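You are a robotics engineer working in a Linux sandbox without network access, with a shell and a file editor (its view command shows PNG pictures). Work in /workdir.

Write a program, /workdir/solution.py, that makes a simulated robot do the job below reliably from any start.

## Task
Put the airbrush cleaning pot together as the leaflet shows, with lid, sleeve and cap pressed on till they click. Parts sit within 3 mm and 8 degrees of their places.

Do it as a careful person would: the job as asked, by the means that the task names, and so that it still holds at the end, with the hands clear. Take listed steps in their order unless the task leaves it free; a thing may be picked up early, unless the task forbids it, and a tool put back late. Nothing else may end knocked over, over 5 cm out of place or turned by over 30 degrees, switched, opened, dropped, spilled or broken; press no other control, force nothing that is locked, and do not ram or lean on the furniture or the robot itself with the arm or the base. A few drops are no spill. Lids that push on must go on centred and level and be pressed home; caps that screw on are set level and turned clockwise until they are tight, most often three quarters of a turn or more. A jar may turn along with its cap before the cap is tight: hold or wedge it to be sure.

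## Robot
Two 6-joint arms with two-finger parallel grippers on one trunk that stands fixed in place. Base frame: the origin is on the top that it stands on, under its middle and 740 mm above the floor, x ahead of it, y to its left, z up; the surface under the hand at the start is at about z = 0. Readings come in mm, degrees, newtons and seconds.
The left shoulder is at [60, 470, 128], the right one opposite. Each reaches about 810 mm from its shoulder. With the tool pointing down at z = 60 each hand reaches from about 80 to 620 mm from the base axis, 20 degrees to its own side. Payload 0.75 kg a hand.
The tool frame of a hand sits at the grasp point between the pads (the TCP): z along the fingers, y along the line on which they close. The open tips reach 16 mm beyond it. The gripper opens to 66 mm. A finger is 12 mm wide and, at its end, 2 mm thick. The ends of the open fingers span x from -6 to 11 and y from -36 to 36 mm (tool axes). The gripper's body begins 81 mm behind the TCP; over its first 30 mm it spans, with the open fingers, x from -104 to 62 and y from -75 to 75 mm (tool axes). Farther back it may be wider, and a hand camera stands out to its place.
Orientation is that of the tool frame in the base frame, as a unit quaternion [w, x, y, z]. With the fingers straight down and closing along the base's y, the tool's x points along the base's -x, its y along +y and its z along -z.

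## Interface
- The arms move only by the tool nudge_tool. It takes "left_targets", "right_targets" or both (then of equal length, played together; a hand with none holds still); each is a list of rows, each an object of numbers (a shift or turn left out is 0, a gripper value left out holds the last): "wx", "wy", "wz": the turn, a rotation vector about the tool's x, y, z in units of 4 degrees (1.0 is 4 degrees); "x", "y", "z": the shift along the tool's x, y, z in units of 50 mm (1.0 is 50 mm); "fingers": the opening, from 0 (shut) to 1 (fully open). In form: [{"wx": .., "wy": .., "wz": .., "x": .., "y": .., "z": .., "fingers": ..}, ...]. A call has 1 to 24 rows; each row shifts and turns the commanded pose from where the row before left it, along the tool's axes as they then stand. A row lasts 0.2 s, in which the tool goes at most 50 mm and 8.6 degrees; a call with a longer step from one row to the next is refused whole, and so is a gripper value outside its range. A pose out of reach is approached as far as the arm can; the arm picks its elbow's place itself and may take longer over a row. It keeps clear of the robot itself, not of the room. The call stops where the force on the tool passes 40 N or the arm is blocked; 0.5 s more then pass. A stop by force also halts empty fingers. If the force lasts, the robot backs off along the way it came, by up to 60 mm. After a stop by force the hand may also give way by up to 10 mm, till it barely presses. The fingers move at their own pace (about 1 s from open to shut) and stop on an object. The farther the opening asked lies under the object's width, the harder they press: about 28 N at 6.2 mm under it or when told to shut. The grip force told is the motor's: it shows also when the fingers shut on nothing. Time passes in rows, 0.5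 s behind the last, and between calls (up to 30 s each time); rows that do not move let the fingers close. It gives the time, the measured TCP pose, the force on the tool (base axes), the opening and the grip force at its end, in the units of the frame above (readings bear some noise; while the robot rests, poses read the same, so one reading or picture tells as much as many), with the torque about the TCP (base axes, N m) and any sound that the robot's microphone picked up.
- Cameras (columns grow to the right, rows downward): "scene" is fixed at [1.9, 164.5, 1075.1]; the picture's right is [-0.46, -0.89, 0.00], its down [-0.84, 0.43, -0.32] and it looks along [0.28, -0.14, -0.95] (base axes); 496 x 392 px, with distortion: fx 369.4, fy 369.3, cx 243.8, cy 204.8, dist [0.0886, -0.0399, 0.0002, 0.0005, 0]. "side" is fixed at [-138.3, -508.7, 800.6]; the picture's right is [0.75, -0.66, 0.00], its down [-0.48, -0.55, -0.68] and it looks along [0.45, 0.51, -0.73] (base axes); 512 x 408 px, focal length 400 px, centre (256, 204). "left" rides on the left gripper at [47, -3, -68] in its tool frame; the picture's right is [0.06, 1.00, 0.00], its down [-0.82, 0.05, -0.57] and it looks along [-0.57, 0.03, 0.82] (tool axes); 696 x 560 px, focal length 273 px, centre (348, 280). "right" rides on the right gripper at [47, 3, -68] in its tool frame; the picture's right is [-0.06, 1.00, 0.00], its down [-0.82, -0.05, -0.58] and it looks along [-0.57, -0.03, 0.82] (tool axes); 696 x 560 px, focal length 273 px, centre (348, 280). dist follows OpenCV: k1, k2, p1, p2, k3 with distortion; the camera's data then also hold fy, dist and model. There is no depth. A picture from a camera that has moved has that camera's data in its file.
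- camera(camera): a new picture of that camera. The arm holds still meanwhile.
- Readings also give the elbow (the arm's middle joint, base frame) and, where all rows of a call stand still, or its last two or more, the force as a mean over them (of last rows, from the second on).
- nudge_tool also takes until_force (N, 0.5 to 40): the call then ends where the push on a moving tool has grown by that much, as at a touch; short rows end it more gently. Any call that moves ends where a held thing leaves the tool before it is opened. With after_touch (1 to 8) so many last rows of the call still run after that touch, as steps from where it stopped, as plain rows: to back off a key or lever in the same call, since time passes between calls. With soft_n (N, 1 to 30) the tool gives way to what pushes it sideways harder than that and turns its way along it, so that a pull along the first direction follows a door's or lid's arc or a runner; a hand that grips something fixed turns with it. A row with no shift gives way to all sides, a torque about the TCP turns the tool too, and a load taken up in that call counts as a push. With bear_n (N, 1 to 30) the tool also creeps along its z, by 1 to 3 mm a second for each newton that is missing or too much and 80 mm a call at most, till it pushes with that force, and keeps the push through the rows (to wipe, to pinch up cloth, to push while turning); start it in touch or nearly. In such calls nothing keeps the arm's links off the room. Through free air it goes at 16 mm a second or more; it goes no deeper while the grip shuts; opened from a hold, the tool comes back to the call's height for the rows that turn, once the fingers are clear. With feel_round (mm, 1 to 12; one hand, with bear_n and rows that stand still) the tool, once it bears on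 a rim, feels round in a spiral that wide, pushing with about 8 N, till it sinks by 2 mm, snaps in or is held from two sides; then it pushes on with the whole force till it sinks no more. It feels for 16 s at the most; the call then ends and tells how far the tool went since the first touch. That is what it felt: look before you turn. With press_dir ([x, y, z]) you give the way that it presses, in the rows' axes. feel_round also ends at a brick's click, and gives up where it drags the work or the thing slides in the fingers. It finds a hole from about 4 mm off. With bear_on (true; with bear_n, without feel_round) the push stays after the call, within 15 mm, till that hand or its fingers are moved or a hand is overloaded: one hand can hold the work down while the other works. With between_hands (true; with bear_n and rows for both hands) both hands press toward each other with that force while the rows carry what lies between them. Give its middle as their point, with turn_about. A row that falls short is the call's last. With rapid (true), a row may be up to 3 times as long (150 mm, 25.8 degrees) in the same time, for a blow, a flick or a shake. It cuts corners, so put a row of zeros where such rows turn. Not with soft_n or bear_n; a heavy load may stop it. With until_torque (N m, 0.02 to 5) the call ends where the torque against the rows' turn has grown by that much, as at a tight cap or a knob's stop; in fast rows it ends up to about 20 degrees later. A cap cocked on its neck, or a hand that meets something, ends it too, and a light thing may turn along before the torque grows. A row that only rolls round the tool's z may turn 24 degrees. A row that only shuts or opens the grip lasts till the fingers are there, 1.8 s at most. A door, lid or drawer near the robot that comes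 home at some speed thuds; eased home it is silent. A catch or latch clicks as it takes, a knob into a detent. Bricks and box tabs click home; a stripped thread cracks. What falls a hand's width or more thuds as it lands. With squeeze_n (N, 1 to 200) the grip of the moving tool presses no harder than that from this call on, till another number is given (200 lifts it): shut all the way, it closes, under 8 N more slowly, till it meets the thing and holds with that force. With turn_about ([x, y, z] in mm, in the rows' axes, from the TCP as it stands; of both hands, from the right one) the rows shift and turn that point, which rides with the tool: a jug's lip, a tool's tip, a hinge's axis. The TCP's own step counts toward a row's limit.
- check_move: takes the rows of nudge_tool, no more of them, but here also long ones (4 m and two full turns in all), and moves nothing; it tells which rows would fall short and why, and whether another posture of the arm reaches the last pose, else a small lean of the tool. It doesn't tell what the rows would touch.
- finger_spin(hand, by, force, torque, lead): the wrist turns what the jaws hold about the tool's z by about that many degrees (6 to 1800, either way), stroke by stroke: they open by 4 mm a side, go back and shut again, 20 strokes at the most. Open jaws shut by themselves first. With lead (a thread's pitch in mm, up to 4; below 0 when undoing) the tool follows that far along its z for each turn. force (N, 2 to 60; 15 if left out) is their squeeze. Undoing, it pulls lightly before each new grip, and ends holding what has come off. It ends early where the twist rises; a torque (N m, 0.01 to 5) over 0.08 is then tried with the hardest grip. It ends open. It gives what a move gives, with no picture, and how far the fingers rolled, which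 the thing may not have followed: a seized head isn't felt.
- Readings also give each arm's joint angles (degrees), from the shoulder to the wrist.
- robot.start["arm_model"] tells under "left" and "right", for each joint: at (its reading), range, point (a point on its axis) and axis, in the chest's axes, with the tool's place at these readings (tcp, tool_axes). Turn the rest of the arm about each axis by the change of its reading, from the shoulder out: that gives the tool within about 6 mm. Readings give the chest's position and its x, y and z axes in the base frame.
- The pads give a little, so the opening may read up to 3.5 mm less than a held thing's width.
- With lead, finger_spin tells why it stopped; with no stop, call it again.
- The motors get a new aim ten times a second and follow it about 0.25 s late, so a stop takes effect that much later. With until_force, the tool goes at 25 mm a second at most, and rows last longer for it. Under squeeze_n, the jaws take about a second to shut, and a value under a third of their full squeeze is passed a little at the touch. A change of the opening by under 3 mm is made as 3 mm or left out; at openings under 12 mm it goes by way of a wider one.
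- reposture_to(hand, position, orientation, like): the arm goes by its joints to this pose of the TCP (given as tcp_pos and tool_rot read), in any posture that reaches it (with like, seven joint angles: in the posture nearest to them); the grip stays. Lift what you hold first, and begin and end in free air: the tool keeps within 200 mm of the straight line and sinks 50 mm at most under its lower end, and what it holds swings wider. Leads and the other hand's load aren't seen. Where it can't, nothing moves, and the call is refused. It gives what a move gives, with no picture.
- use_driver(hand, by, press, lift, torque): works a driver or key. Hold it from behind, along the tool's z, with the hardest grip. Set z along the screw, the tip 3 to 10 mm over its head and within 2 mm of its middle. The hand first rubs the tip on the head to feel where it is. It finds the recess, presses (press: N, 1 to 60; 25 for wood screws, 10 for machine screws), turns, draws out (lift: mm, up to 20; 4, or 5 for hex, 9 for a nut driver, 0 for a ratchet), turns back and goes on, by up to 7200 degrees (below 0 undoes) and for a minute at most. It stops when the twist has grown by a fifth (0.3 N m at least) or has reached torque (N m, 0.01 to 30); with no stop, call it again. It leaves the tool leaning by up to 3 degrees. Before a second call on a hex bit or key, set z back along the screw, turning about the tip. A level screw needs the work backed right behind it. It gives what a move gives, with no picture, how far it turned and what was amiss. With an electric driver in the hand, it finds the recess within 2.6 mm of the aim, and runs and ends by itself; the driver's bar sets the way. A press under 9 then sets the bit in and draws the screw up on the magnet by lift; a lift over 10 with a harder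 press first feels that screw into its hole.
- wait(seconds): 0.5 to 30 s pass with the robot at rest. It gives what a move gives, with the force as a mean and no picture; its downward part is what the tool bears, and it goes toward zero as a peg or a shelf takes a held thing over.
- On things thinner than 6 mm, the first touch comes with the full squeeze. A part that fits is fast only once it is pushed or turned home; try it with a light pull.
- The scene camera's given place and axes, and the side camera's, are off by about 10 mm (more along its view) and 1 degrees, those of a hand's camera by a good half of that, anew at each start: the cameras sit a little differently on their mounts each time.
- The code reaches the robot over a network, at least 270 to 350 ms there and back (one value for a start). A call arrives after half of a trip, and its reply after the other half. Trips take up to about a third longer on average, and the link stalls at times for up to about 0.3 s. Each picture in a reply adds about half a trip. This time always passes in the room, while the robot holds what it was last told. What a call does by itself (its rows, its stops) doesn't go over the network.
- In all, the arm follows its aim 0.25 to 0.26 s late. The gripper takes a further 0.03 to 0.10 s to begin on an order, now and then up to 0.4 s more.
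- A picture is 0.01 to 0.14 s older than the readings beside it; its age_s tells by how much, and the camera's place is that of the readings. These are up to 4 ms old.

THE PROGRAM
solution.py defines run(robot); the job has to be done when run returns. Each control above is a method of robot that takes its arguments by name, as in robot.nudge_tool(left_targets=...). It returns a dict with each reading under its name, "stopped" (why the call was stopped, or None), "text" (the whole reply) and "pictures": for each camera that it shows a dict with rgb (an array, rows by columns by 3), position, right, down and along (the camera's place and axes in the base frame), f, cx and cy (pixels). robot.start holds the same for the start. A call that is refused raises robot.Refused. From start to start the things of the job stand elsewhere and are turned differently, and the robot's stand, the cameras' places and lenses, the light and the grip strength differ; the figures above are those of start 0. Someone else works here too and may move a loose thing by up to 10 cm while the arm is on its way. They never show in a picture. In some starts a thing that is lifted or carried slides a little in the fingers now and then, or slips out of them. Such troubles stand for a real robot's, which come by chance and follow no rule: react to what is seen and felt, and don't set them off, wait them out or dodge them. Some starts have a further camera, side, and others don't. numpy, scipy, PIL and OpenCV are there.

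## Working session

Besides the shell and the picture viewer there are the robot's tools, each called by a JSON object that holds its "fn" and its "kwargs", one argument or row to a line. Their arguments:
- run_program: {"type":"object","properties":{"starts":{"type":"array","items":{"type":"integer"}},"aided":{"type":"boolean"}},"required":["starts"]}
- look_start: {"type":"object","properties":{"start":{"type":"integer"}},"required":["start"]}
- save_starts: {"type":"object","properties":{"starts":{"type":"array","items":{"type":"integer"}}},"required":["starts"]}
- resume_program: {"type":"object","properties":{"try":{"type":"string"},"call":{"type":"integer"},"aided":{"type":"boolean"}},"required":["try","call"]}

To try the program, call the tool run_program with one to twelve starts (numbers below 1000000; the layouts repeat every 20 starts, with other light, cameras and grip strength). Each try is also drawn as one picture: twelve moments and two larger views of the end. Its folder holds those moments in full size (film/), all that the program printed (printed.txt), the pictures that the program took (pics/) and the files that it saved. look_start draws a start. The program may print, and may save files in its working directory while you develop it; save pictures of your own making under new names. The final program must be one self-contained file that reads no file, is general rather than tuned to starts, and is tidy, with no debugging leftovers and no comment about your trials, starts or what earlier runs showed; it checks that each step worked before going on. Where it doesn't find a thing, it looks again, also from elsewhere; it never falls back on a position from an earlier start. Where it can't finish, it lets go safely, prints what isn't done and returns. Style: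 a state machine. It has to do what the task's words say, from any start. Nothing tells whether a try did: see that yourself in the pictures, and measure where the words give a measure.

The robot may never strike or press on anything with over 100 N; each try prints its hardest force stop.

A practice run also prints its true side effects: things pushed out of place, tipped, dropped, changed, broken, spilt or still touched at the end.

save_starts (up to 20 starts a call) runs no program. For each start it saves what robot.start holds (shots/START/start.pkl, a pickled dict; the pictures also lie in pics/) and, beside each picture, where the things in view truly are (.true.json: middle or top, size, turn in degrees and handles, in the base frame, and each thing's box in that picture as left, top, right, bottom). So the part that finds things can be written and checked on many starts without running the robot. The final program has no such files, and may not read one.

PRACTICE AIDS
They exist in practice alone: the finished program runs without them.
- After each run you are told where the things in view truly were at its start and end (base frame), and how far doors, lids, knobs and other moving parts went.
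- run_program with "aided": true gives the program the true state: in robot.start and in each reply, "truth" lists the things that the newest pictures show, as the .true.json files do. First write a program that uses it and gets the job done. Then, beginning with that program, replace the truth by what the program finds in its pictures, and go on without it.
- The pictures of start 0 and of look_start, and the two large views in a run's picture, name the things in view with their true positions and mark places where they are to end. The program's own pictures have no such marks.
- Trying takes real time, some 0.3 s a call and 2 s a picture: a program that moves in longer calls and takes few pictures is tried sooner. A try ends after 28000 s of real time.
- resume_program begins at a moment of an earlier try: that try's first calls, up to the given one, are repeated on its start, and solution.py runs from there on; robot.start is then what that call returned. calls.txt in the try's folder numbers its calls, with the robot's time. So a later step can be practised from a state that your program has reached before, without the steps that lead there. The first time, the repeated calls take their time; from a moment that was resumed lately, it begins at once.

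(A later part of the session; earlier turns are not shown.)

```bash
cd /workdir; cat src/h_planning.py; cat my/devtools.py; cat my/build.py
```

```text
# ---------------------------------------------------------------------------- planning

def hand_points(rig, opening):
    """Points on the hand in tool axes, and the room that each one needs round it."""
    cuts = finger_cuts(opening)
    fingers = np.concatenate([np.linspace(cuts[:, index], cuts[:, index + 1], count, endpoint=False)
                              for index, count in enumerate((7, 2, 2, 2))])
    fingers = np.concatenate([fingers, (fingers[..., :2, :] + fingers[..., 2:, :]) / 2], -2).reshape(-1, 3)
    camera = rig.mount()[:3, 3]
    boxes = [((-30, 20, 4), (-76, 76, 11), (-100, -74, 2)),
             ((-112, -30, 5), (-25, 25, 4), (-138, -92, 2)),
             ((camera[0] - 9, camera[0] + 9, 2), (camera[1] - 9, camera[1] + 9, 2), (camera[2] - 16, camera[2] + 2, 2)),
             ((20, 62, 3), (-12, 12, 2), (-111, -84, 2)),
             ((-35, 35, 2), (-30, 30, 2), (-225, -115, 5))]
    points = np.vstack([fingers] + [list(itertools.product(*(np.linspace(*span) for span in box))) for box in boxes])
    return points, 1.2 + 0.055 * (FINGERTIPS[2] - points[:, 2])


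def strain(chain, joints):
    """How awkward postures are: near a joint's end, stretched out, or with the wrist straight."""
    margin = np.minimum(joints - chain.low, chain.high - joints).min(-1)
    bend, wrist = joints[..., 2] - chain.crook, joints[..., 4]
    cost = (np.maximum(60 - bend, 0) / 18) ** 2 + (np.maximum(36 - wrist, 0) / 11) ** 2
    cost += (np.maximum(25 - margin, 0) / 12) ** 2 + (joints[..., 3] / 90) ** 2 + (joints[..., 5] / 200) ** 2
    return np.where((margin > 6) & (bend > 22) & (wrist > 14) & (np.abs(joints[..., 3]) < 135), cost, np.inf)


class Room:
    """All that the arms have to keep clear of."""

    BOARD_PEG = Round([(6, 0), (6, 11)])

    def __init__(self, board, arms):
        self.board, self.arms, self.places = board, arms, {}

    def others(self, *without):
        """The opaque parts, with their poses."""
        return [(part, place) for part, place in self.places.items() if part not in without + (JAR,)]

    def distance(self, points, arm, without=()):
        """About how far points are from the top, the leaflet, the trunk, the parts and the other arm."""
        local = apply(inverse(self.board.frame), points)
        distance = np.min([points[:, 2] - BOARD_Z * (self.board.beyond(points) < 10),
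                           self.BOARD_PEG.distance(local - (-69, -130, 0)),
                           166 + 0.2 * points[:, 2] - local[:, 0],
                           np.hypot(points[:, 0], points[:, 1]) - 80], 0)
        for part, place in self.places.items():
            if part not in without:
                near = np.abs(points - apply(place, part.middle)).max(1) < part.radius + part.height / 2 + 40
                distance[near] = np.minimum(distance[near], part.distance(apply(inverse(place), points[near])))
        other = self.arms[1 - self.arms.index(arm)]
        elbow, wrist, tool = other.chain.links(other.joints)
        balls = [(apply(tool, EZ * -15), 55), (apply(tool, np.array([-15, 0, -100])), 115)]
        for centre, radius in balls + [(centre, 65) for centre in np.linspace(wrist, elbow, 4)]:
            distance = np.minimum(distance, size(points - centre) - radius)
        return distance

    def clearance(self, arm, joints, opening, without=(), load=None):
        """The room to spare in each of these postures; load is a part with its pose in the hand."""
        points, room = hand_points(arm.rig, opening)
        if load:
            carried = apply(load[1], load[0].skin[::3])
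            points, room = np.vstack([points, carried]), np.r_[room, np.full(len(carried), 6.0)]
        elbow, wrist, _ = arm.chain.links(joints, arm.rig.values[:13])
        points = np.concatenate([apply(arm.rig.tool(joints), points), np.linspace(wrist, elbow, 6, axis=1)], 1)
        distance = self.distance(points.reshape(-1, 3), arm, without).reshape(points.shape[:2])
        return (distance - np.r_[room, np.full(6, 50)]).min(1)

    def costs(self, arm, tools, opening, without=()):
        """How ill each pose suits the arm; infinite if it is out of reach or touches something."""
        joints = arm.rig.joints(tools)
        costs = strain(arm.chain, joints)
        corners = apply(tools, hand_points(arm.rig, opening)[0][::9])
        costs[corners[..., 2].min(-1) < 1] = np.inf
        open_ = np.isfinite(costs)
        if open_.any():
            spare = self.clearance(arm, joints[open_], opening, without)
            costs[open_] += np.where(spare > 0, 1.5 / (1 + spare), np.inf)
        return costs

    def route(self, arm, target, load=None):
        """Joint readings that lead to a pose: straight if the way is free, else up, across and down."""
        start, opening = arm.tool, arm.opening
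        ends = self.clearance(arm, np.array([arm.joints, arm.rig.joints(target)]), opening, load=load)
        best, best_spare = None, -np.inf
        for rise in (0, 25, 60, 110, 170):
            level = max(start[2, 3], target[2, 3]) + rise - 25
            legs = [arm.rig.joints(shifted(end, np.linspace(0, max(level - end[2, 3], 0) * (rise > 0), 9)[:, None] * EZ))
                    for end in (start, target)]
            count = 3 + int(np.abs(legs[0][-1] - legs[1][-1]).max() / 2.5 + gap(start, target)[0] / 25)
            across = np.linspace(legs[0][-1], legs[1][-1], count)
            spares = [self.clearance(arm, leg, opening, load=load) for leg in (legs[0], across, legs[1])]
            wanted = np.minimum(np.interp(np.arange(count), (0, 3, count - 4, count - 1), (ends[0], 8, 8, ends[1])), 8)
            spare = min(spares[0].min() - min(ends[0], 2), (spares[1] - wanted).min(), spares[2].min() - min(ends[1], 2))
            if spare > best_spare:
                best, best_spare = [legs[0][4], legs[0][8], legs[1][8], legs[1][4], legs[1][0]], spare
            if spare > -1:
                break
        if best_spare < -6:
            raise Trouble(f"the {arm.side} arm has no free way")
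        return [joints for joints, last in zip(best, [arm.joints] + best) if np.abs(joints - last).max() > 0.01]

    def viewpoint(self, arms, point, distance, lean=0.0, unlike=(), avoid=()):
        """An arm and a pose from which its camera shows a point well, from another side than the given views."""
        azimuths, leans = np.meshgrid(np.arange(0, 360, 15), np.arange(-30, 60, 10))
        aimed = pose(point, hand_axes(azimuths.ravel(), leans.ravel()))
        options = []
        for arm, farther in itertools.product(arms, (0, 40)):
            tools = aimed @ pose((-8, 0, 68 - distance - farther))
            eyes = (tools @ arm.rig.mount())[:, :3, 3]
            costs = self.costs(arm, tools, OPEN + 24) + ((leans.ravel() - lean) / 20) ** 2 + farther / 30
            costs += np.abs(arm.rig.joints(tools) - arm.joints).max(1) / 150
            for view in unlike:
                costs += 4 * np.maximum(1 - angle_between(eyes - point, view.camera[:3, 3] - point) / 50, 0)
            lines = np.linspace(point, eyes, 25, axis=1)[:, 4:]
            for part, place in self.places.items():
                costs += 6 * (part.distance(apply(inverse(place), lines)).min(1) < 4) * (part not in avoid)
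            options.append((costs.min(), arm, tools[costs.argmin()]))
        cost, arm, tool = min(options, key=lambda option: option[0])
        if np.isinf(cost):
            raise Trouble("no arm can look there")
        return arm, tool


class Handling:
    """How a part is held, and how it goes into its seat."""

    def __init__(self, base, seat, entry, height, width, squeeze, clicks):
        """The part comes to sit at seat in its base's axes, and meets it entry above that.

        The fingers take it by its axis at the given height, where it is so wide.
        """
        self.base, self.seat, self.entry = base, np.array(seat, float), entry
        self.height, self.width, self.squeeze, self.clicks = height, width, squeeze, clicks
        self.opening = width + 13

    def grasp(self, azimuth, lean, depth):
        """The tool's pose in the part's axes, with the fingertips that far past the axis."""
        return pose(EZ * self.height, hand_axes(azimuth, lean)) @ pose(np.multiply.outer(depth, EZ) - FINGERTIPS)


STEPS = {LID: Handling(JAR, (0, 0, 81), 9, 20.5, 30.8, 28, True),
         SLEEVE: Handling(LID, (HOLE_X, 0, LID_TOP - 9), 9, 18, 18.8, 20, True),
         REST: Handling(LID, (SOCKET_X, 0, LID_TOP), 14, 31, 11.4, 28, False),
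         FELT: Handling(LID, (0, 0, LID_TOP), 11, 15, 24.2, 10, False),
         CAP: Handling(LID, (0, 0, LID_TOP), 11, 14, 38.7, 24, True)}


class Plan:
    """The arm that takes a part from one pose to another, with its grasp and the tool's pose at the goal."""

    LEANS = np.array([0, 10, 20, 28, 35, 42, 48, 54, 60, 66, -12, -25, -50, -58])
    DEPTHS = np.array([5, 2.5, 0.5, -1.5])

    def __init__(self, room, part, place, goals, extra=0.0, shunned=()):
        """Goals are poses of the part that would all do, each at its extra cost."""
        step, self.cost = STEPS[part], np.inf
        azimuths = np.arange(0, 360, 180 if part is REST else 10)
        for arm, (index, lean) in itertools.product(room.arms, enumerate(self.LEANS)):
            for depth in self.DEPTHS:
                grasps = step.grasp(azimuths, lean, depth)
                picks = place @ grasps
                costs = (picks[:, 2, 1] / 0.12) ** 2 + (lean / 28) ** 2 + (lean < 0) + (5 - depth) / 3
                costs[(picks[:, 2, 2] > -0.6) | (costs > self.cost)] = np.inf
                for side, tool in shunned:
                    costs += 3 * (side == arm.side) * (size(turn_of(picks[:, :3, :3] @ tool[:3, :3].T)) < 25)
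                useful = np.flatnonzero(np.isfinite(costs))
                if not len(useful):
                    break
                costs = costs[useful] + room.costs(arm, picks[useful], step.opening)
                if np.isinf(costs.min()):
                    continue
                for grasp, cost in self.choices(part, grasps[useful], costs):
                    puts = goals @ grasp
                    total = cost + extra + room.costs(arm, puts, step.width + 10, (part,))
                    if total.min() < self.cost:
                        self.cost, self.arm, self.grasp, self.goal = total.min(), arm, grasp, goals[total.argmin()]
                break

    @staticmethod
    def choices(part, grasps, costs):
        """The grasps worth trying at the goal: for a round part one is as good there as another."""
        order = np.argsort(costs)[:12 if part.symmetry else 1]
        return [(grasps[index], costs[index]) for index in order if np.isfinite(costs[index])]




# ---- development tools
import pickle, os, time, io, sys, glob
np.set_printoptions(precision=2, suppress=True, linewidth=200)
DEVS=dict(n=0,ims=[],truth={},f=None,t=0,views=[])
def log(*a):
    if DEVS['f'] is None: DEVS['f']=open('log.txt','w')
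    print(*[round(float(x),2) if isinstance(x,(float,np.floating)) else x for x in a],file=DEVS['f'],flush=True)
def called(control,args,reply):
    DEVS['n']+=1; DEVS['t']=reply.get('time',DEVS['t'])
    for t in reply.get('truth') or []: DEVS['truth'][t['name']]=t
    extra=[l for l in reply['text'].splitlines() if not l.startswith(('time','left_','right_','chest'))]
    if control!='camera' and (extra or reply['stopped']): log('      call',DEVS['n'],{k:v for k,v in args.items() if 'targets' not in k and k!='press_dir'},reply['stopped'],extra)
def deviation(T): return np.r_[T[:3,3],turn_of(T[:3,:3])]
def describe(a,T):
    q=a.rig.joints(T); return 'lean%3.0f bend%3.0f q4%5.0f q5%4.0f q6%5.0f |'%(np.degrees(np.arccos(-T[2,2])),q[2]-11,q[3],q[4],q[5])
def truth(job):
    T=DEVS['truth']; j=np.array(T['glass jar']['centre']) if 'glass jar' in T else 0
    log('   TRUTH',*[f"{n.split()[-1]} {(np.array(T[n]['centre'])-j).tolist()} y{T[n]['yaw']} t{T[n]['tilt']};" for n in ('pot lid','rubber inlet sleeve','forked rest','felt filter','filter cap') if n in T and abs(np.array(T[n]['centre'])-j)[:2].max()<60],'jar',j)
def show(tag,part,place,views,others,*info,held=False,n=300):
    log('  ',len(DEVS['ims']),tag,part.name,*info)
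    v=views[0]; P=v.tool@place if held else place
    px=v.pixels(apply(P,seen_outline(part,P,v,others)[0])); al=v.pixels(apply(P,part.skin))
    lo=np.clip(al.min(0),0,540)-25; sc=n/max((np.minimum(al.max(0),[696,560])+25-lo).max(),50); A=np.c_[np.eye(2)*sc,-lo*sc]
    im=cv2.warpAffine((255*(v.rgb/255)**.6).astype(np.uint8),A,(n,n),flags=cv2.INTER_CUBIC)
    for p in (px-lo)*sc: cv2.circle(im,tuple(int(x) for x in np.round(p)),1,(0,255,0),-1)
    im=np.ascontiguousarray(im[::-1,::-1]); cv2.putText(im,f"{len(DEVS['ims'])} {tag}",(3,14),0,.5,(255,0,255),2)
    DEVS['ims'].append(im); cv2.imwrite('o%03d.jpg'%(len(DEVS['ims'])-1),im[...,::-1])
    devdump(dict(tag=tag,part=part,place=place,views=views,others=others,held=held),'v%03d.pkl'%(len(DEVS['ims'])-1))
class DevPickler(pickle.Pickler):
    def persistent_id(s,o):
        if isinstance(o,type) and globals().get(o.__name__) is o: return o.__name__
        if isinstance(o,Part): return o.name.upper()
        if o is DEVS.get('robot',s): return 'robot'
    def reducer_override(s,o):
        if isinstance(o,View): return (object.__new__,(View,),{k:v for k,v in vars(o).items() if k!='tones'})
        return NotImplemented
class DevUnpickler(pickle.Unpickler):
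    def persistent_load(s,k): return DEVS.get('robot') if k=='robot' else globals()[k]
def devdump(o,f):
    with open(f,'wb') as h: DevPickler(h).dump(o)
def devload(f): return DevUnpickler(open(f,'rb')).load()
def checkpoint(job,state):
    log('==',state.__name__,job.part and job.part.name,'call',DEVS['n'],'t',DEVS['t'])
    r=job.link.reply; job.link.reply={k:v for k,v in r.items() if k not in ('pictures',)}
    devdump((job,state.__name__),'k%d.pkl'%DEVS['n']); job.link.reply=r
def resumed(job0,state,robot):
    DEVS['robot']=robot
    for t in robot.start.get('truth') or []: DEVS['truth'][t['name']]=t
    if not RESUME or robot.start.get('time',1)==0: return job0,state
    job,name=devload('/workdir/runs/%s/k%d.pkl'%RESUME); DEVS['n']=RESUME[1]
    return job,getattr(job,name)
"""build.py [final] | [TRY CALL] : concatenates src into solution.py"""
import sys,glob,re,os
os.chdir('/workdir')
s=''.join(open(f).read() for f in sorted(glob.glob('src/*.py')))
if sys.argv[1:2]==['final']:
    s=''.join(l for l in s.splitlines(True) if not l.rstrip().endswith('# DEV'))
else:
    r=(sys.argv[1],int(sys.argv[2])) if len(sys.argv)>2 else None
    k=s.index('def run(robot)')
    s=s+open('my/devtools.py').read()+'RESUME=%r\n'%(r,)
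    if os.path.exists('my/patch.py'): s+=open('my/patch.py').read()
open('solution.py','w').write(s); compile(s,'solution.py','exec')
```

```bash
cd /workdir; cat src/a_geometry.py src/b_chain.py src/c_camera.py
```

```text
"""Puts the airbrush cleaning pot together: lid, inlet sleeve, rest, felt filter, cap.

Lengths are in mm and angles in degrees.  A pose is a 4 x 4 matrix in the base frame.
"""
import itertools
from functools import cached_property

import cv2
import numpy as np
from scipy.spatial.transform import Rotation

SIDES = ("left", "right")
EX, EY, EZ = np.eye(3)


# ---------------------------------------------------------------------------- geometry

def turn(vector):
    """Rotation matrix (or matrices) of a rotation vector."""
    return Rotation.from_rotvec(np.radians(vector)).as_matrix()


def turn_of(matrix):
    """Rotation vector (or vectors) of a rotation matrix."""
    return np.degrees(Rotation.from_matrix(matrix).as_rotvec())


def about(axis, angle):
    """Rotation matrix (or matrices) about axis number 0, 1 or 2."""
    angle = np.radians(angle)
    i, j = (axis + 1) % 3, (axis + 2) % 3
    matrix = np.zeros(np.shape(angle) + (3, 3))
    matrix[..., axis, axis] = 1
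    matrix[..., i, i] = matrix[..., j, j] = np.cos(angle)
    matrix[..., j, i] = np.sin(angle)
    matrix[..., i, j] = -np.sin(angle)
    return matrix


def pose(position=(0, 0, 0), axes=np.eye(3)):
    shape = np.broadcast_shapes(np.shape(position)[:-1], np.shape(axes)[:-2])
    matrix = np.zeros(shape + (4, 4))
    matrix[..., :3, :3], matrix[..., :3, 3], matrix[..., 3, 3] = axes, position, 1
    return matrix


def inverse(frame):
    axes = np.swapaxes(frame[..., :3, :3], -1, -2)
    return pose(-(axes @ frame[..., :3, 3:])[..., 0], axes)


def apply(frame, points):
    """Points (n x 3, or one) given in the frame's axes, in the axes that the frame is given in."""
    if frame.ndim > 2:
        return points @ np.swapaxes(frame[..., :3, :3], -1, -2) + frame[..., None, :3, 3]
    return points @ frame[:3, :3].T + frame[:3, 3]


def shifted(frame, shift):
    return pose(frame[..., :3, 3] + shift, frame[..., :3, :3])


def between(first, second, share):
    """The pose that lies the given share of the way from one pose to another."""
    step = turn_of(first[:3, :3].T @ second[:3, :3])
    share = np.asarray(share, float)[..., None]
    return pose(first[:3, 3] + share * (second[:3, 3] - first[:3, 3]), first[:3, :3] @ turn(share * step))


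def gap(first, second):
    """Distance and angle from one pose to another."""
    return size(second[:3, 3] - first[:3, 3]), size(turn_of(first[:3, :3].T @ second[:3, :3]))


def size(vector):
    return np.linalg.norm(vector, axis=-1)


def unit(vector):
    return vector / (size(vector)[..., None] + 1e-12)


def heading(vector):
    return np.degrees(np.arctan2(vector[..., 1], vector[..., 0]))


def wrapped(angle):
    return (angle + 180) % 360 - 180


def angle_between(first, second):
    return np.degrees(np.arccos(np.clip(np.sum(unit(first) * unit(second), -1), -1, 1)))


def hand_axes(azimuth, lean=0.0):
    """Tool axes with the fingers down and the camera facing the azimuth; leaning lowers the camera."""
    return about(2, azimuth) @ about(1, 180 - np.asarray(lean, float))


# ---------------------------------------------------------------------------- kinematics

class Chain:
    """One arm's kinematics, as its motors read them or, given a fit, as they truly are.

    A fit holds six joint offsets, the foot's shift (3) and tilt (2) and two link length errors.
    """

    JOINTS = [0, 1, 3, 4, 5, 6]
    NO_FIT = np.zeros(13)

    def __init__(self, start, side):
        model = start["arm_model"][side]
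        chest = pose(start["chest position"], np.array(start["chest axes"]).T)
        points = apply(chest, np.array(model["point"]))[self.JOINTS]
        way = np.sign(model["axis"][0][2])
        self.signs = np.array([way, 1, 1, way, 1, way])
        self.low, self.high = np.sort(np.array(model["range"])[self.JOINTS] * self.signs[:, None]).T
        self.shoulder = points[1]
        upper = points[2] - points[1]
        self.upper, self.fore = size(upper), size(points[4] - points[2])
        self.hand = size(apply(chest, np.array(model["tcp"])) - points[4])
        at = np.array(model["at"])[self.JOINTS] * self.signs
        upper = (about(2, at[0]) @ about(1, at[1])).T @ upper
        self.crook = np.degrees(np.arctan2(upper[0], upper[2]))

    def foot(self, fit):
        return pose(self.shoulder + fit[6:9], about(0, fit[9]) @ about(1, fit[10]))

    def links(self, joints, fit=NO_FIT):
        """Elbow, wrist and tool pose at these joint readings."""
        q = np.moveaxis(joints + fit[:6], -1, 0)
        foot = self.foot(fit)
        waist = foot[:3, :3] @ about(2, q[0])
        elbow = foot[:3, 3] + (waist @ about(1, q[1] + self.crook))[..., 2] * (self.upper + fit[11])
        fore = waist @ about(1, q[1] + q[2])
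        wrist = elbow + fore[..., 2] * (self.fore + fit[12])
        axes = fore @ about(2, q[3]) @ about(1, q[4]) @ about(2, q[5])
        return elbow, wrist, pose(wrist + axes[..., 2] * self.hand, axes)

    def tool(self, joints, fit=NO_FIT):
        return self.links(joints, fit)[2]

    def joints(self, tool, fit=NO_FIT):
        """Joint readings at which the tool has this pose; out of reach, the elbow comes out straight."""
        tool = inverse(self.foot(fit)) @ tool
        wrist = tool[..., :3, 3] - tool[..., :3, 2] * self.hand
        upper, fore = self.upper + fit[11], self.fore + fit[12]
        bend = np.arccos(np.clip((size(wrist) ** 2 - upper ** 2 - fore ** 2) / (2 * upper * fore), -1, 1))
        rise = np.arctan2(size(wrist[..., :2]), wrist[..., 2])
        rise -= np.arctan2(fore * np.sin(bend), upper + fore * np.cos(bend))
        q = [heading(wrist), np.degrees(rise) - self.crook, np.degrees(bend) + self.crook]
        m = np.swapaxes(about(2, q[0]) @ about(1, q[1] + q[2]), -1, -2) @ tool[..., :3, :3]
        q += [heading(m[..., :2, 2]), np.degrees(np.arccos(np.clip(m[..., 2, 2], -1, 1))),
              np.degrees(np.arctan2(m[..., 2, 1], -m[..., 2, 0]))]
        return np.stack(q, -1) - fit[:6]

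    def jacobian(self, joints, point=np.zeros(3)):
        """Shift of a point of the tool and turn of the tool for each degree of each joint (6 x 6)."""
        tools = self.tool(joints + np.vstack([np.zeros(6), np.eye(6) * 0.01]))
        places = apply(tools, np.array([point], float))[:, 0]
        return np.hstack([places[1:] - places[0], turn_of(tools[1:, :3, :3] @ tools[0, :3, :3].T)]).T / 0.01


def read_pose(reply, side):
    w, x, y, z = reply[side + "_tool_rot"]
    return pose(reply[side + "_tcp_pos"], Rotation.from_quat([x, y, z, w]).as_matrix())


def camera_pose(picture):
    axes = np.array([picture["right"], picture["down"], picture["along"]]).T
    return pose(picture["position"], Rotation.from_matrix(axes).as_matrix())


def rows_along(poses):
    """Rows for nudge_tool that lead from the first pose through the others."""
    rows = []
    for step in inverse(poses[:-1]) @ poses[1:]:
        values = np.r_[step[:3, 3] / 50, turn_of(step[:3, :3]) / 4]
        rows.append(dict(zip(("x", "y", "z", "wx", "wy", "wz"), map(float, values))))
    return rows


# ---------------------------------------------------------------------------- hand cameras

BOARD_Z = 12.0
OPEN = 66.0
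FINGERTIPS = np.array([2.5, 0.0, 15.8])
# One finger in tool axes, y counted from its pad: three edges of its outline, and convex pieces that cover it.
FINGER_EDGES = [((13.9, 14.06, -12.57), (7.85, 1.17, 17.29), 14, 0.0, 0.92),
                ((5.14, -0.03, 15.8), (-1.68, -0.08, 15.72), 8, 0.2, 0.8),
                ((-1.68, -0.08, 15.72), (-17.47, 4.36, -27.6), 24, 0.05, 1.0)]
FINGER_CUTS = [(15.9, -1.8, 7.0, -0.1, 1.6), (-12.6, -12.2, 14.2, 2.6, 14.4), (-30.0, -18.8, 19.5, 4.4, 20.0),
               (-48.0, -26.0, 28.0, 5.5, 25.0), (-74.0, -27.0, 22.0, 5.5, 27.0)]


def finger_cuts(opening):
    """Corners of the fingers' cross-sections: finger x section x corner x 3."""
    return np.array([[[(x, way * (opening / 2 + y), z) for x in (x0, x1) for y in (y0, y1)]
                      for z, x0, x1, y0, y1 in FINGER_CUTS] for way in (-1, 1)])


def finger_distance(points, opening):
    """About how far points, in tool axes, lie outside the fingers."""
    x, y, z = points[..., 0], np.abs(points[..., 1]) - opening / 2, points[..., 2]
    heights, *limits = np.array(FINGER_CUTS[::-1]).T
    x0, x1, y0, y1 = (np.interp(z, heights, limit) for limit in limits)
    return np.max([x0 - x, x - x1, y0 - y, y - y1, z - heights[-1]], 0)


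def sample(image, pixels):
    """The image's values at pixel places of any shape."""
    count = pixels.size // 2
    flat = np.zeros((count // 512 + 1, 512, 2), np.float32)
    flat.reshape(-1, 2)[:count] = pixels.reshape(-1, 2)
    values = cv2.remap(image, flat, None, cv2.INTER_LINEAR, borderMode=cv2.BORDER_REPLICATE)
    return values.reshape((-1,) + image.shape[2:])[:count].reshape(pixels.shape[:-1] + image.shape[2:])


def blur(image, width):
    return cv2.GaussianBlur(image, (0, 0), width)


class Lens:
    def __init__(self, picture):
        self.focal = np.array([picture["f"], picture.get("fy", picture["f"])])
        self.centre = np.array([picture["cx"], picture["cy"]]) - 0.5
        self.matrix = np.array([[self.focal[0], 0, self.centre[0]], [0, self.focal[1], self.centre[1]], [0, 0, 1]])
        self.distortion = np.asarray(picture.get("dist", np.zeros(5)), float)

    def pixels(self, points):
        """Pixels of points given in the camera's axes."""
        flat = points[..., :2] / np.maximum(points[..., 2:], 2.0)
        if self.distortion.any():
            square = np.minimum(np.sum(flat ** 2, -1, keepdims=True), 1.5)
            flat = flat * (1 + self.distortion[0] * square + self.distortion[1] * square ** 2)
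        return flat * self.focal + self.centre

    def rays(self, pixels):
        flat = (pixels - self.centre) / self.focal
        if self.distortion.any():
            flat = cv2.undistortPoints(pixels.reshape(-1, 1, 2).astype(float), self.matrix, self.distortion)
        return np.concatenate([flat.reshape(pixels.shape), np.ones(pixels.shape[:-1] + (1,))], -1)


class Rig:
    """What is known of one arm and its camera: the chain's fit (13), the hand's shift (3), the camera's turn (3)."""

    SPREAD = np.array([1.2, 1.0, 1.0, 2.5, 2.0, 2.0, 1.5, 1.5, 1.5, 0.4, 0.4, 0.6, 0.6] + [0.6] * 3 + [0.25] * 3)

    def __init__(self, start, side):
        self.side = side
        self.chain = Chain(start, side)
        self.told_mount = inverse(read_pose(start, side)) @ camera_pose(start["pictures"][side])
        self.finger_mount = self.told_mount
        self.values = np.zeros(len(self.SPREAD))
        self.wood = np.log(np.array([206, 168, 114], np.float32))

    def tool(self, joints, values=None):
        """The tool's true pose at these joint readings."""
        values = self.values if values is None else values
        return self.chain.tool(joints, values[:13]) @ pose(values[13:16])

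    def joints(self, tool):
        """The joint readings at which the tool truly has this pose."""
        return self.chain.joints(tool @ pose(-self.values[13:16]), self.values[:13])

    def mount(self, values=None):
        """The camera's pose in the tool's axes."""
        values = self.values if values is None else values
        return pose(FINGERTIPS, turn(values[16:])) @ pose(-FINGERTIPS) @ self.finger_mount

    def camera(self, joints, values=None):
        return self.tool(joints, values) @ self.mount(values)

    def fit_fingers(self, views):
        """Finds the camera's true place on the hand from the outline of the open fingers."""
        lens = views[0].lens
        grey = blur(np.mean([view.rgb.mean(2) for view in views], 0).astype(np.float32), 0.8)
        points, tangents = [], []
        for way, (first, last, count, low, high) in itertools.product((-1, 1), FINGER_EDGES):
            first, last = ((np.array(end) + EY * OPEN / 2) * (1, way, 1) for end in (first, last))
            points += list(first + np.linspace(low, high, count)[:, None] * (last - first))
            tangents += [way * (last - first)] * count
        points, tangents = np.array(points), unit(np.array(tangents))

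        def mount_at(change):
            return pose(self.told_mount[:3, 3] + change[:3], turn(change[3:]) @ self.told_mount[:3, :3])

        def outline(change):
            return outline_pixels(lens, inverse(mount_at(change)), points, tangents)

        normals = outline(np.zeros(6))[1]
        shifts = np.array(list(itertools.product(np.arange(-21, 22, 1.5), repeat=3)))
        pixels = lens.pixels(apply(inverse(self.told_mount), points - shifts[:, None]))
        shade = np.log(grey + 15)
        contrast = np.clip(sample(shade, pixels + 3 * normals) - sample(shade, pixels - 3 * normals), -0.5, 0.7)
        change = np.r_[shifts[contrast.mean(1).argmax()], 0, 0, 0]
        hold = 0.3 / np.array([8, 8, 8, 0.5, 0.5, 0.5])
        for reach in (8, 5, 3, 2, 2):
            pixels, normals = outline(change)
            steps = np.arange(-reach - 0.75, reach + 0.8, 0.25)
            profile = sample(grey, pixels[:, None] + steps[:, None] * normals[:, None])
            offsets, strength = peak(profile[:, 6:] - profile[:, :-6], steps[3:-3])
            slopes = np.array([np.sum((outline(change + step)[0] - pixels) * normals, 1) / 0.01
                               for step in np.eye(6) * 0.01]).T
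            change = change + robust_step(slopes, offsets, strength > 8, reach / 5, hold, -change)
        self.finger_mount = mount_at(change)
        return np.median(np.abs(offsets)) < 0.5


def outline_pixels(lens, frame, points, tangents):
    """Pixels of an outline's points, and its normals there; frame leads into the camera's axes."""
    pixels = lens.pixels(apply(frame, points))
    along = unit(lens.pixels(apply(frame, points + 0.01 * tangents)) - pixels)
    return pixels, along[:, ::-1] * (-1, 1)


def peak(scores, steps):
    """Place and height of each row's highest peak."""
    best = scores.max(1)
    near = np.abs(steps - steps[scores.argmax(1), None]) < 1.8
    weights = np.clip(scores - 0.6 * best[:, None], 0, None) * near + 1e-9
    return (weights * steps).sum(1) / weights.sum(1), best


def robust_step(slopes, misses, weights, scale, hold, pull):
    """The least-squares step that discounts outliers; hold ties each unknown to its entry of pull."""
    step = np.zeros(slopes.shape[1])
    for softness in (4, 2, 1, 1):
        trust = weights / (1 + ((misses - slopes @ step) / (scale * softness)) ** 2)
        normal = slopes.T @ (slopes * trust[:, None]) + np.diag(hold ** 2)
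        step = np.linalg.solve(normal, slopes.T @ (misses * trust) + hold ** 2 * pull)
    return step


class View:
    """A picture, and where the camera truly was when it took it."""

    def __init__(self, picture, rig=None, opening=OPEN):
        self.rig, self.opening = rig, opening
        self.rgb = picture["rgb"]
        self.lens = Lens(picture)
        self.told = camera_pose(picture)
        self.joints = rig.chain.joints(self.told @ inverse(rig.told_mount)) if rig else None
        self.jitter = np.zeros(6)

    @property
    def camera(self):
        if not self.rig:
            return self.told
        camera = self.rig.camera(self.joints)
        return pose(camera[:3, 3] + self.jitter[:3], turn(self.jitter[3:]) @ camera[:3, :3])

    @property
    def tool(self):
        return self.camera @ inverse(self.rig.mount())

    def pixels(self, points):
        return self.lens.pixels(apply(inverse(self.camera), points))

    def on_level(self, pixels, height=BOARD_Z):
        """Where the pixels' rays meet a level plane."""
        camera = self.camera
        rays = self.lens.rays(pixels) @ camera[:3, :3].T
        return camera[:3, 3] + rays * (height - camera[2, 3]) / np.minimum(rays[..., 2:], -0.05)

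    def clear(self, margin=3):
        """Mask of the pixels that the hand's own fingers leave free."""
        mask = np.ones(self.rgb.shape[:2], np.uint8)
        if self.rig:
            for cuts in self.lens.pixels(apply(inverse(self.rig.mount()), finger_cuts(self.opening))):
                for piece in zip(cuts[:-1], cuts[1:]):
                    cv2.fillConvexPoly(mask, cv2.convexHull(np.round(np.vstack(piece)).astype(np.int32)), 0)
        return cv2.erode(mask, np.ones((2 * margin + 1,) * 2, np.uint8), borderValue=0)

    def shows(self, points, others=()):
        """Which points lie in the picture, hidden neither by the fingers nor by other (part, pose) pairs."""
        camera = self.camera
        local = apply(inverse(camera), points)
        pixels = self.lens.pixels(local)
        shown = (local[:, 2] > 15) & (pixels > 5).all(1) & (pixels < np.array(self.rgb.shape[1::-1]) - 6).all(1)
        steps = np.minimum(np.arange(10, 112, 2.5), size(local)[:, None] - 2)
        rays = apply(self.rig.mount(), (unit(local)[:, None] * steps[..., None]).reshape(-1, 3))
        shown &= finger_distance(rays, self.opening).reshape(steps.shape).min(1) > 1.0
        rays = points[:, None] + np.arange(1.5, 110, 2.5)[:, None] * unit(camera[:3, 3] - points)[:, None]
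        for part, place in others:
            shown &= part.distance(apply(inverse(place), rays)).min(1) > 0.4
        return shown

    @cached_property
    def tones(self):
        """Each pixel's redness, blueness and lightness, compared with the board's."""
        shades = np.log(blur(self.rgb.astype(np.float32), 0.7) + 8)
        wood = self.wood() > 0
        if wood.sum() > 4000:
            self.rig.wood = np.median(shades[wood][::7], 0)
        return (shades - self.rig.wood) @ np.array([[1, 0, 0], [-1, -1, 1], [0, 1, 0]], np.float32)

    def wood(self):
        """Mask of the pixels that show the board, with its paint specks."""
        red, green, blue = np.moveaxis(blur(self.rgb.astype(np.float32), 1.5) + 4, -1, 0)
        other = (blue > 0.73 * red) | (red < 90) | (green < 0.55 * red)
        _, labels, stats, _ = cv2.connectedComponentsWithStats(other.astype(np.uint8))
        speck = (stats[:, cv2.CC_STAT_AREA] < 500)[labels] & (green > 75)
        return cv2.erode((~other | speck).astype(np.uint8) & self.clear(), np.ones((7, 7), np.uint8))
```

```bash
cd /workdir; cat src/g_finding.py; ls runs/008_start1 | head -80; cat runs/008_start1/log.txt | cut -c1-250 | tail -40
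```

```text
# ---------------------------------------------------------------------------- finding the parts

STANDING = (6, 6, 0.6, 0.4, 0.4, 10)
ANY_WAY = (4, 4, 4, 8, 8, 8)


def overhead(views, images, places):
    """Mean of the views' images at places in the room, and the weight of the views that show each place."""
    total, weights = 0, 1e-6
    for view, image in zip(views, images):
        local = apply(inverse(view.camera), places)
        weight = sample(view.clear(), view.lens.pixels(local)) * (local[..., 2] > 30) / (1 + (size(local) / 300) ** 4)
        total, weights = total + weight * sample(image, view.lens.pixels(local)), weights + weight
    return (total / weights).astype(np.float32), weights


def level_grid(middle, reach, step, height):
    xs, ys = (np.arange(-half, half + 0.01, step) + at for at, half in zip(middle, np.broadcast_to(reach, 2)))
    return np.stack(np.broadcast_arrays(xs[:, None], ys, height), -1)


class Board:
    """The work board, found as the largest patch of wood in front of the robot."""

    HALF = np.array([145, 340])

    def __init__(self, views):
        places = level_grid((340, 0), (300, 480), 3, BOARD_Z)
        wood = overhead(views, [view.wood() for view in views], places)[0] > 0.25
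        wood = cv2.morphologyEx(wood.astype(np.uint8), cv2.MORPH_OPEN, np.ones((5, 5), np.uint8))
        count, labels, stats, _ = cv2.connectedComponentsWithStats(wood)
        if count < 2 or stats[1:, cv2.CC_STAT_AREA].max() < 7000:
            raise Trouble("the work board was not found")
        patch = places[labels == 1 + stats[1:, cv2.CC_STAT_AREA].argmax()]
        middle, _, angle = cv2.minAreaRect(patch[:, :2].astype(np.float32))
        self.middle = np.r_[middle, BOARD_Z]
        self.frame = pose(self.middle, about(2, (angle + 45) % 90 - 45))

    def beyond(self, points):
        """How far points lie beyond the board's edge, seen from above."""
        return (np.abs(apply(inverse(self.frame), points)[..., :2]) - self.HALF).max(-1)

    def under(self, point):
        """The point of the board or the table that lies under this one."""
        return np.r_[point[:2], BOARD_Z * (self.beyond(point) < 0)]


def edge_image(part, view):
    """The channels in which the part's edges show: glass only takes the warmth out of what lies behind it."""
    image = blur(view.rgb.astype(np.float32), 0.6)
    return np.dstack([2.5 * (image[..., 0] - image[..., 2]), image[..., 0]]) if part is JAR else image


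def seen_outline(part, place, view, others):
    points, tangents = part.outline(apply(inverse(place), view.camera[:3, 3]))
    shown = view.shows(apply(place, points), others)
    return points[shown], tangents[shown]


def nudged(place, change, pivot):
    """The pose shifted, and turned about a point that is given in its own axes."""
    centre = apply(place, pivot)
    return pose(centre + change[..., :3], turn(change[..., 3:])) @ pose(-centre) @ place


def fit(part, place, views, spread, others=(), held=False, reach=8):
    """Lays the part's outline on the edges in the views.  Returns its pose and the share of the outline found.

    The pose of a held part, and the spread that it may be off by, are in the tool's axes.
    """
    images = [edge_image(part, view) for view in views]
    bases = [view.tool if held else np.eye(4) for view in views]
    change, found = np.zeros(6), np.zeros(0)
    for span in (reach, reach, reach * 0.6, 3, 2, 2):
        tries = nudged(place, change + np.vstack([np.zeros(6), np.eye(6) * 0.01]), part.middle)
        slopes, misses, weights = [], [], []
        for view, image, base in zip(views, images, bases):
            points, tangents = seen_outline(part, base @ tries[0], view, others)
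            frames = inverse(view.camera) @ base @ tries
            pixels, normals = outline_pixels(view.lens, frames[0], points, tangents)
            steps = np.arange(-span - 0.75, span + 0.8, 0.25)
            profile = sample(image, pixels[:, None] + steps[:, None] * normals[:, None])
            contrast = size(profile[:, 6:] - profile[:, :-6]) / (size(profile.mean(1, keepdims=True)) + 30)
            offsets, strength = peak(np.minimum(contrast, 0.1 + contrast / 2) / (1 + (steps[3:-3] / span) ** 2 / 2), steps[3:-3])
            slopes.append(np.sum((view.lens.pixels(apply(frames[1:], points)) - pixels) * normals, 2).T / 0.01)
            misses.append(offsets)
            weights.append(np.clip(strength / 0.06 - 0.35, 0, 1))
        misses, weights = np.concatenate(misses), np.concatenate(weights)
        change += robust_step(np.vstack(slopes), misses, weights, span / 5, 1.5 / np.array(spread), -change)
        found = (np.abs(misses) < 1.0) * weights
    return nudged(place, change, part.middle), found.sum() / max(len(found), 30)


class Matcher:
    """Scores many poses of a part at once, by the edges of its colour that its outline would lie on."""

    def __init__(self, part, views, others=()):
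        self.part, self.views, self.others, self.tensors = part, views, others, []
        for view in views:
            image = blur(np.dstack([view.tones * np.float32((2, 2, 0.6)), part.likeness(view)]), 1.0)
            dx, dy = (cv2.Sobel(image, -1, *order) / 8 for order in ((1, 0), (0, 1)))
            self.tensors.append(blur(np.dstack([(dx * dx).sum(2), 2 * (dx * dy).sum(2), (dy * dy).sum(2)]), 1.0))

    def scores(self, place, shifts):
        total, count = np.zeros(len(shifts)), 0
        for view, tensor in zip(self.views, self.tensors):
            points, tangents = seen_outline(self.part, place, view, self.others)
            points, tangents = (values[::1 + len(points) // 110] for values in (points, tangents))
            x, y = outline_pixels(view.lens, inverse(view.camera) @ place, points, tangents)[1].T
            entries = sample(tensor, view.pixels(apply(place, points) + shifts[:, None]))
            across = np.sum(entries * np.c_[x * x, x * y, y * y], 2)
            strength = np.sqrt(np.maximum(1.5 * across - 0.5 * (entries[..., 0] + entries[..., 2]), 0))
            total, count = total + (strength / (strength + 0.05)).sum(1), count + len(points)
        return total / max(count, 30)

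    def best(self, places, shifts):
        """The best few of the poses, each with its best shift."""
        scores = np.array([self.scores(place, shifts) for place in places])
        return [shifted(places[index], shifts[scores[index].argmax()]) for index in np.argsort(-scores.max(1))]


def colour_match(part, place, views, others=()):
    """How well the colour suits the part where it would be seen."""
    inner = apply(place, part.skin + (part.middle - part.skin) * 0.25)
    inner = inner[part.distance(apply(inverse(place), inner)) < 0]
    values = np.concatenate([sample(part.likeness(view), view.pixels(inner[view.shows(inner, others)])) for view in views])
    return values.sum() / max(len(values), 10)


def suspects(part, views, board, near, reach):
    """The places within reach of a point where the views show most of the part's colour."""
    width = min(part.radius, part.height / 2 + 20) if part is not REST else 14
    places = level_grid(near, reach, 2.5, 0.0)
    places[..., 2] = BOARD_Z + min(width, part.height) * 0.6
    likeness, weights = overhead(views, [part.likeness(view) for view in views], places)
    likeness *= np.minimum(weights / 0.2, 1)
    score = (blur(likeness, width / 4.5) - blur(likeness, width / 1.5)) * np.where(board.beyond(places) < -8, 1, 0.4)
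    tops = (score == cv2.dilate(score, np.ones((11, 11), np.uint8))) & (score > 0.04)
    return [board.under(place) for place in places[tops][np.argsort(-score[tops])[:3]]]


def best_views(views, point, count):
    """The views that show a point from nearest by."""
    around = point + np.vstack([np.eye(3), -np.eye(3)]) * 14
    worth = [view.shows(around).mean() ** 2 / size(view.camera[:3, 3] - point) for view in views]
    return [views[index] for index in np.argsort(worth)[::-1][:count] if worth[index] > 0]


def search(part, views, board, near, reach, others=()):
    """The pose of a part that lies loose within reach of a point, or None."""
    best, best_worth = None, 0.0
    for spot in suspects(part, views, board, near, reach):
        close = best_views(views, spot + EZ * part.height / 3, 3)
        if not close:
            continue
        matcher = Matcher(part, close, others)
        places = [part.lying(spot, yaw, tilt) for tilt in part.tilts
                  for yaw in (range(0, 360, 10) if tilt == 90 or part.symmetry else [0])]
        shifts = level_grid((0, 0), 8 + part.radius / 3, 1.5 + part.radius / 60, 0.0).reshape(-1, 3)
        for place in matcher.best(places, shifts)[:3]:
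            place, share = fit(part, place, close, STANDING, others, reach=5)
            colour = colour_match(part, place, close, others)
            log(part.name,spot,place[:3,3],round(heading(place[:3,2] if abs(place[2,2])<.5 else place[:3,0])),round(place[2,2]),round(share,2),round(colour,2))  # DEV
            if share > 0.45 and colour > 0.2 and share + colour / 4 > best_worth:
                best, best_worth = place, share + colour / 4
        if best_worth > 0.85:
            break
    return best


calls.txt
film
film.png
k0.pkl
k36.pkl
k42.pkl
k50.pkl
log.txt
o000.jpg
o001.jpg
o002.jpg
pics
printed.txt
solution.py
v000.pkl
v001.pkl
v002.pkl
      call 33 {} None ["right joints allow a turn about the tool's z of: [160.0, -180.0]"]
      call 35 {} None ['right hand out of reach, approached as far as the arm can: row 2 (row 2: joint 5 at its end (1 is at the shoulder); short by 11.0 mm and 0.0 degrees)', "right joints allow a turn about the tool's z of: [160.0, -180.0]"]
      call 36 {} None ["right joints allow a turn about the tool's z of: [170.0, -170.0]"]
jar [297.5  35.5  12. ] [291.99  39.24  12.13] 0 1 0.8 0.52
lid [325.  170.5  12. ] [326.4  167.78  12.18] -90 1 0.94 0.95
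lid [325.  170.5  12. ] [326.41 167.78  12.2 ] 91 1 0.73 0.88
lid [325.  170.5  12. ] [326.4  167.79  12.2 ] 92 1 0.73 0.88
sleeve [ 277.5 -222.    12. ] [ 293.06 -217.94   21.05] -164 0 1.0 1.0
sleeve [ 277.5 -222.    12. ] [ 293.06 -217.97   21.05] -164 0 1.0 1.0
sleeve [ 277.5 -222.    12. ] [ 293.05 -217.92   21.05] -164 0 1.0 1.0
rest [297.5 275.5  12. ] [345.51 287.6   17.69] -165 0 0.93 0.82
rest [297.5 275.5  12. ] [345.51 287.59  17.69] -165 0 0.93 0.82
rest [297.5 275.5  12. ] [343.98 291.81  17.53] -158 0 0.63 0.76
felt [287.5 -62.   12. ] [291.67 -63.41  11.91] 0 1 0.79 0.72
felt [287.5 -62.   12. ] [290.87 -73.95  23.27] 91 0 0.42 0.69
felt [287.5 -62.   12. ] [290.63 -53.95  23.27] -89 0 0.42 0.69
cap [427.5  78.   12. ] [422.7   76.36  11.98] 0 1 0.93 0.89
cap [427.5  78.   12. ] [406.25  77.39  31.03] -4 0 0.31 0.83
cap [427.5  78.   12. ] [406.58  79.36  31.23] -11 0 0.36 0.82
== choose None call 36 t 71.5
== approach lid call 36 t 71.5
      call 37 {} None ["left joints allow a turn about the tool's z of: [170.0, -170.0]"]
   0 spot jar 0.97 0.46 0.16 0.25
      call 39 {} None ["left joints allow a turn about the tool's z of: [170.0, -180.0]"]
plan lid left 1.5 lean  0 bend 92 q4   -1 q5  59 q6    3 | lean  0 bend 58 q4   -1 q5  82 q6   -8 |
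      call 40 {'squeeze_n': 200} None ["left joints allow a turn about the tool's z of: [170.0, -180.0]"]
      call 41 {} None ["left joints allow a turn about the tool's z of: [170.0, -170.0]"]
   1 spot lid 0.96 0.98 0.13 0.08
== pick lid call 42 t 99.5
      call 43 {'squeeze_n': 200} None ["left joints allow a turn about the tool's z of: [170.0, -170.0]"]
      call 44 {} None ["left joints allow a turn about the tool's z of: [170.0, -170.0]"]
      call 45 {} None ["left joints allow a turn about the tool's z of: [170.0, -170.0]"]
      call 46 {} None ["left joints allow a turn about the tool's z of: [170.0, -170.0]"]
      call 47 {} None ["left joints allow a turn about the tool's z of: [170.0, -170.0]"]
      call 48 {'squeeze_n': 28} None ["left joints allow a turn about the tool's z of: [170.0, -170.0]"]
grip [ 0.27  0.54 -0.36] 30.5 27.2 [ 3.6 -2.3  8.3]
      call 49 {} None ["left joints allow a turn about the tool's z of: [170.0, -170.0]"]
   2 held lid 0.94 [ 0.98  0.81  0.33  0.6  -0.67  0.15]
== carry lid call 50 t 110.4
      call 51 {} stopped in row 9 (left hand): the held thing left the tool; the commanded pose is now the measured one ["left joints allow a turn about the tool's z of: [180.0, -170.0]", 'stopped in row 9 (left hand): the held thing left the tool; t
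```

```bash
cd /workdir; tail -12 runs/008_start1/calls.txt | cut -c1-330; ls runs/008_start1/film runs/008_start1/pics; cat runs/008_start1/printed.txt | tail; tail -8 runs/008_start2/calls.txt | cut -c1-330;  tail -8 runs/008_start2/log.txt | cut -c1-330
```

```text
40 96.0 s nudge_tool
41 99.5 s nudge_tool
42 99.8 s camera
43 101.4 s nudge_tool
44 102.8 s nudge_tool
45 103.9 s nudge_tool
46 105.6 s nudge_tool
47 106.7 s nudge_tool
48 108.1 s nudge_tool
49 110.4 s nudge_tool
50 110.8 s camera
51 114.2 s nudge_tool
runs/008_start1/film:
00_0s.png
01_11s.png
02_19s.png
03_31s.png
04_36s.png
05_51s.png
06_56s.png
07_68s.png
08_90s.png
09_101s.png
10_108s.png
11_114s.png

runs/008_start1/pics:
000_left.json
000_left.png
000_right.json
000_right.png
000_scene.json
000_scene.png
000_side.json
000_side.png
008_left.json
008_left.png
010_left.json
010_left.png
013_left.json
013_left.png
016_left.json
016_left.png
018_left.json
018_left.png
021_left.json
021_left.png
023_left.json
023_left.png
029_right.json
029_right.png
031_right.json
031_right.png
034_right.json
034_right.png
037_right.json
037_right.png
039_right.json
039_right.png
042_right.json
042_right.png
044_right.json
044_right.png
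050_left.json
050_left.png
055_left.json
055_left.png
065_left.json
065_left.png
    state = state()
  File "solution.py", line 1321, in carry
    self.move(arm, self.tool_for(shifted(self.seat(), EZ * (step.entry + 22))))
    ~~~~~~~~~^^^^^^^^^^^^^^^^^^^^^^^^^^^^^^^^^^^^^^^^^^^^^^^^^^^^^^^^^^^^^^^^^^
  File "solution.py", line 1200, in move
    arm.follow(self.room.route(arm, target, load), 0.7 if load else 1.0, pause=2)
    ~~~~~~~~~~^^^^^^^^^^^^^^^^^^^^^^^^^^^^^^^^^^^^^^^^^^^^^^^^^^^^^^^^^^^^^^^^^^^
  File "solution.py", line 657, in follow
    raise Trouble(f"the {self.side} arm was stopped: {stopped}")
<run_path>.Trouble: the left arm was stopped: stopped in row 9 (left hand): the held thing left the tool; the commanded pose is now the measured one
42 100.8 s camera
43 102.5 s nudge_tool
44 104.0 s nudge_tool
45 105.0 s nudge_tool
46 106.5 s nudge_tool
47 107.5 s nudge_tool
48 109.2 s nudge_tool
49 112.0 s nudge_tool
      call 43 {'squeeze_n': 200} None ["left joints allow a turn about the tool's z of: [180.0, -160.0]"]
      call 44 {} None ["left joints allow a turn about the tool's z of: [190.0, -160.0]"]
      call 45 {} None ["left joints allow a turn about the tool's z of: [190.0, -160.0]"]
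      call 46 {} None ["left joints allow a turn about the tool's z of: [190.0, -160.0]"]
      call 47 {} None ["left joints allow a turn about the tool's z of: [190.0, -160.0]"]
      call 48 {'squeeze_n': 28} None ["left joints allow a turn about the tool's z of: [190.0, -160.0]"]
grip [-0.62 -0.37  0.66] 31.0 25.3 [ 4.6 -7.1  2. ]
      call 49 {} stopped in row 6 (left hand): the held thing left the tool; the commanded pose is now the measured one ["left joints allow a turn about the tool's z of: [180.0, -160.0]", 'stopped in row 6 (left hand): the held thing left the tool; the commanded pose is now the measured one']
```

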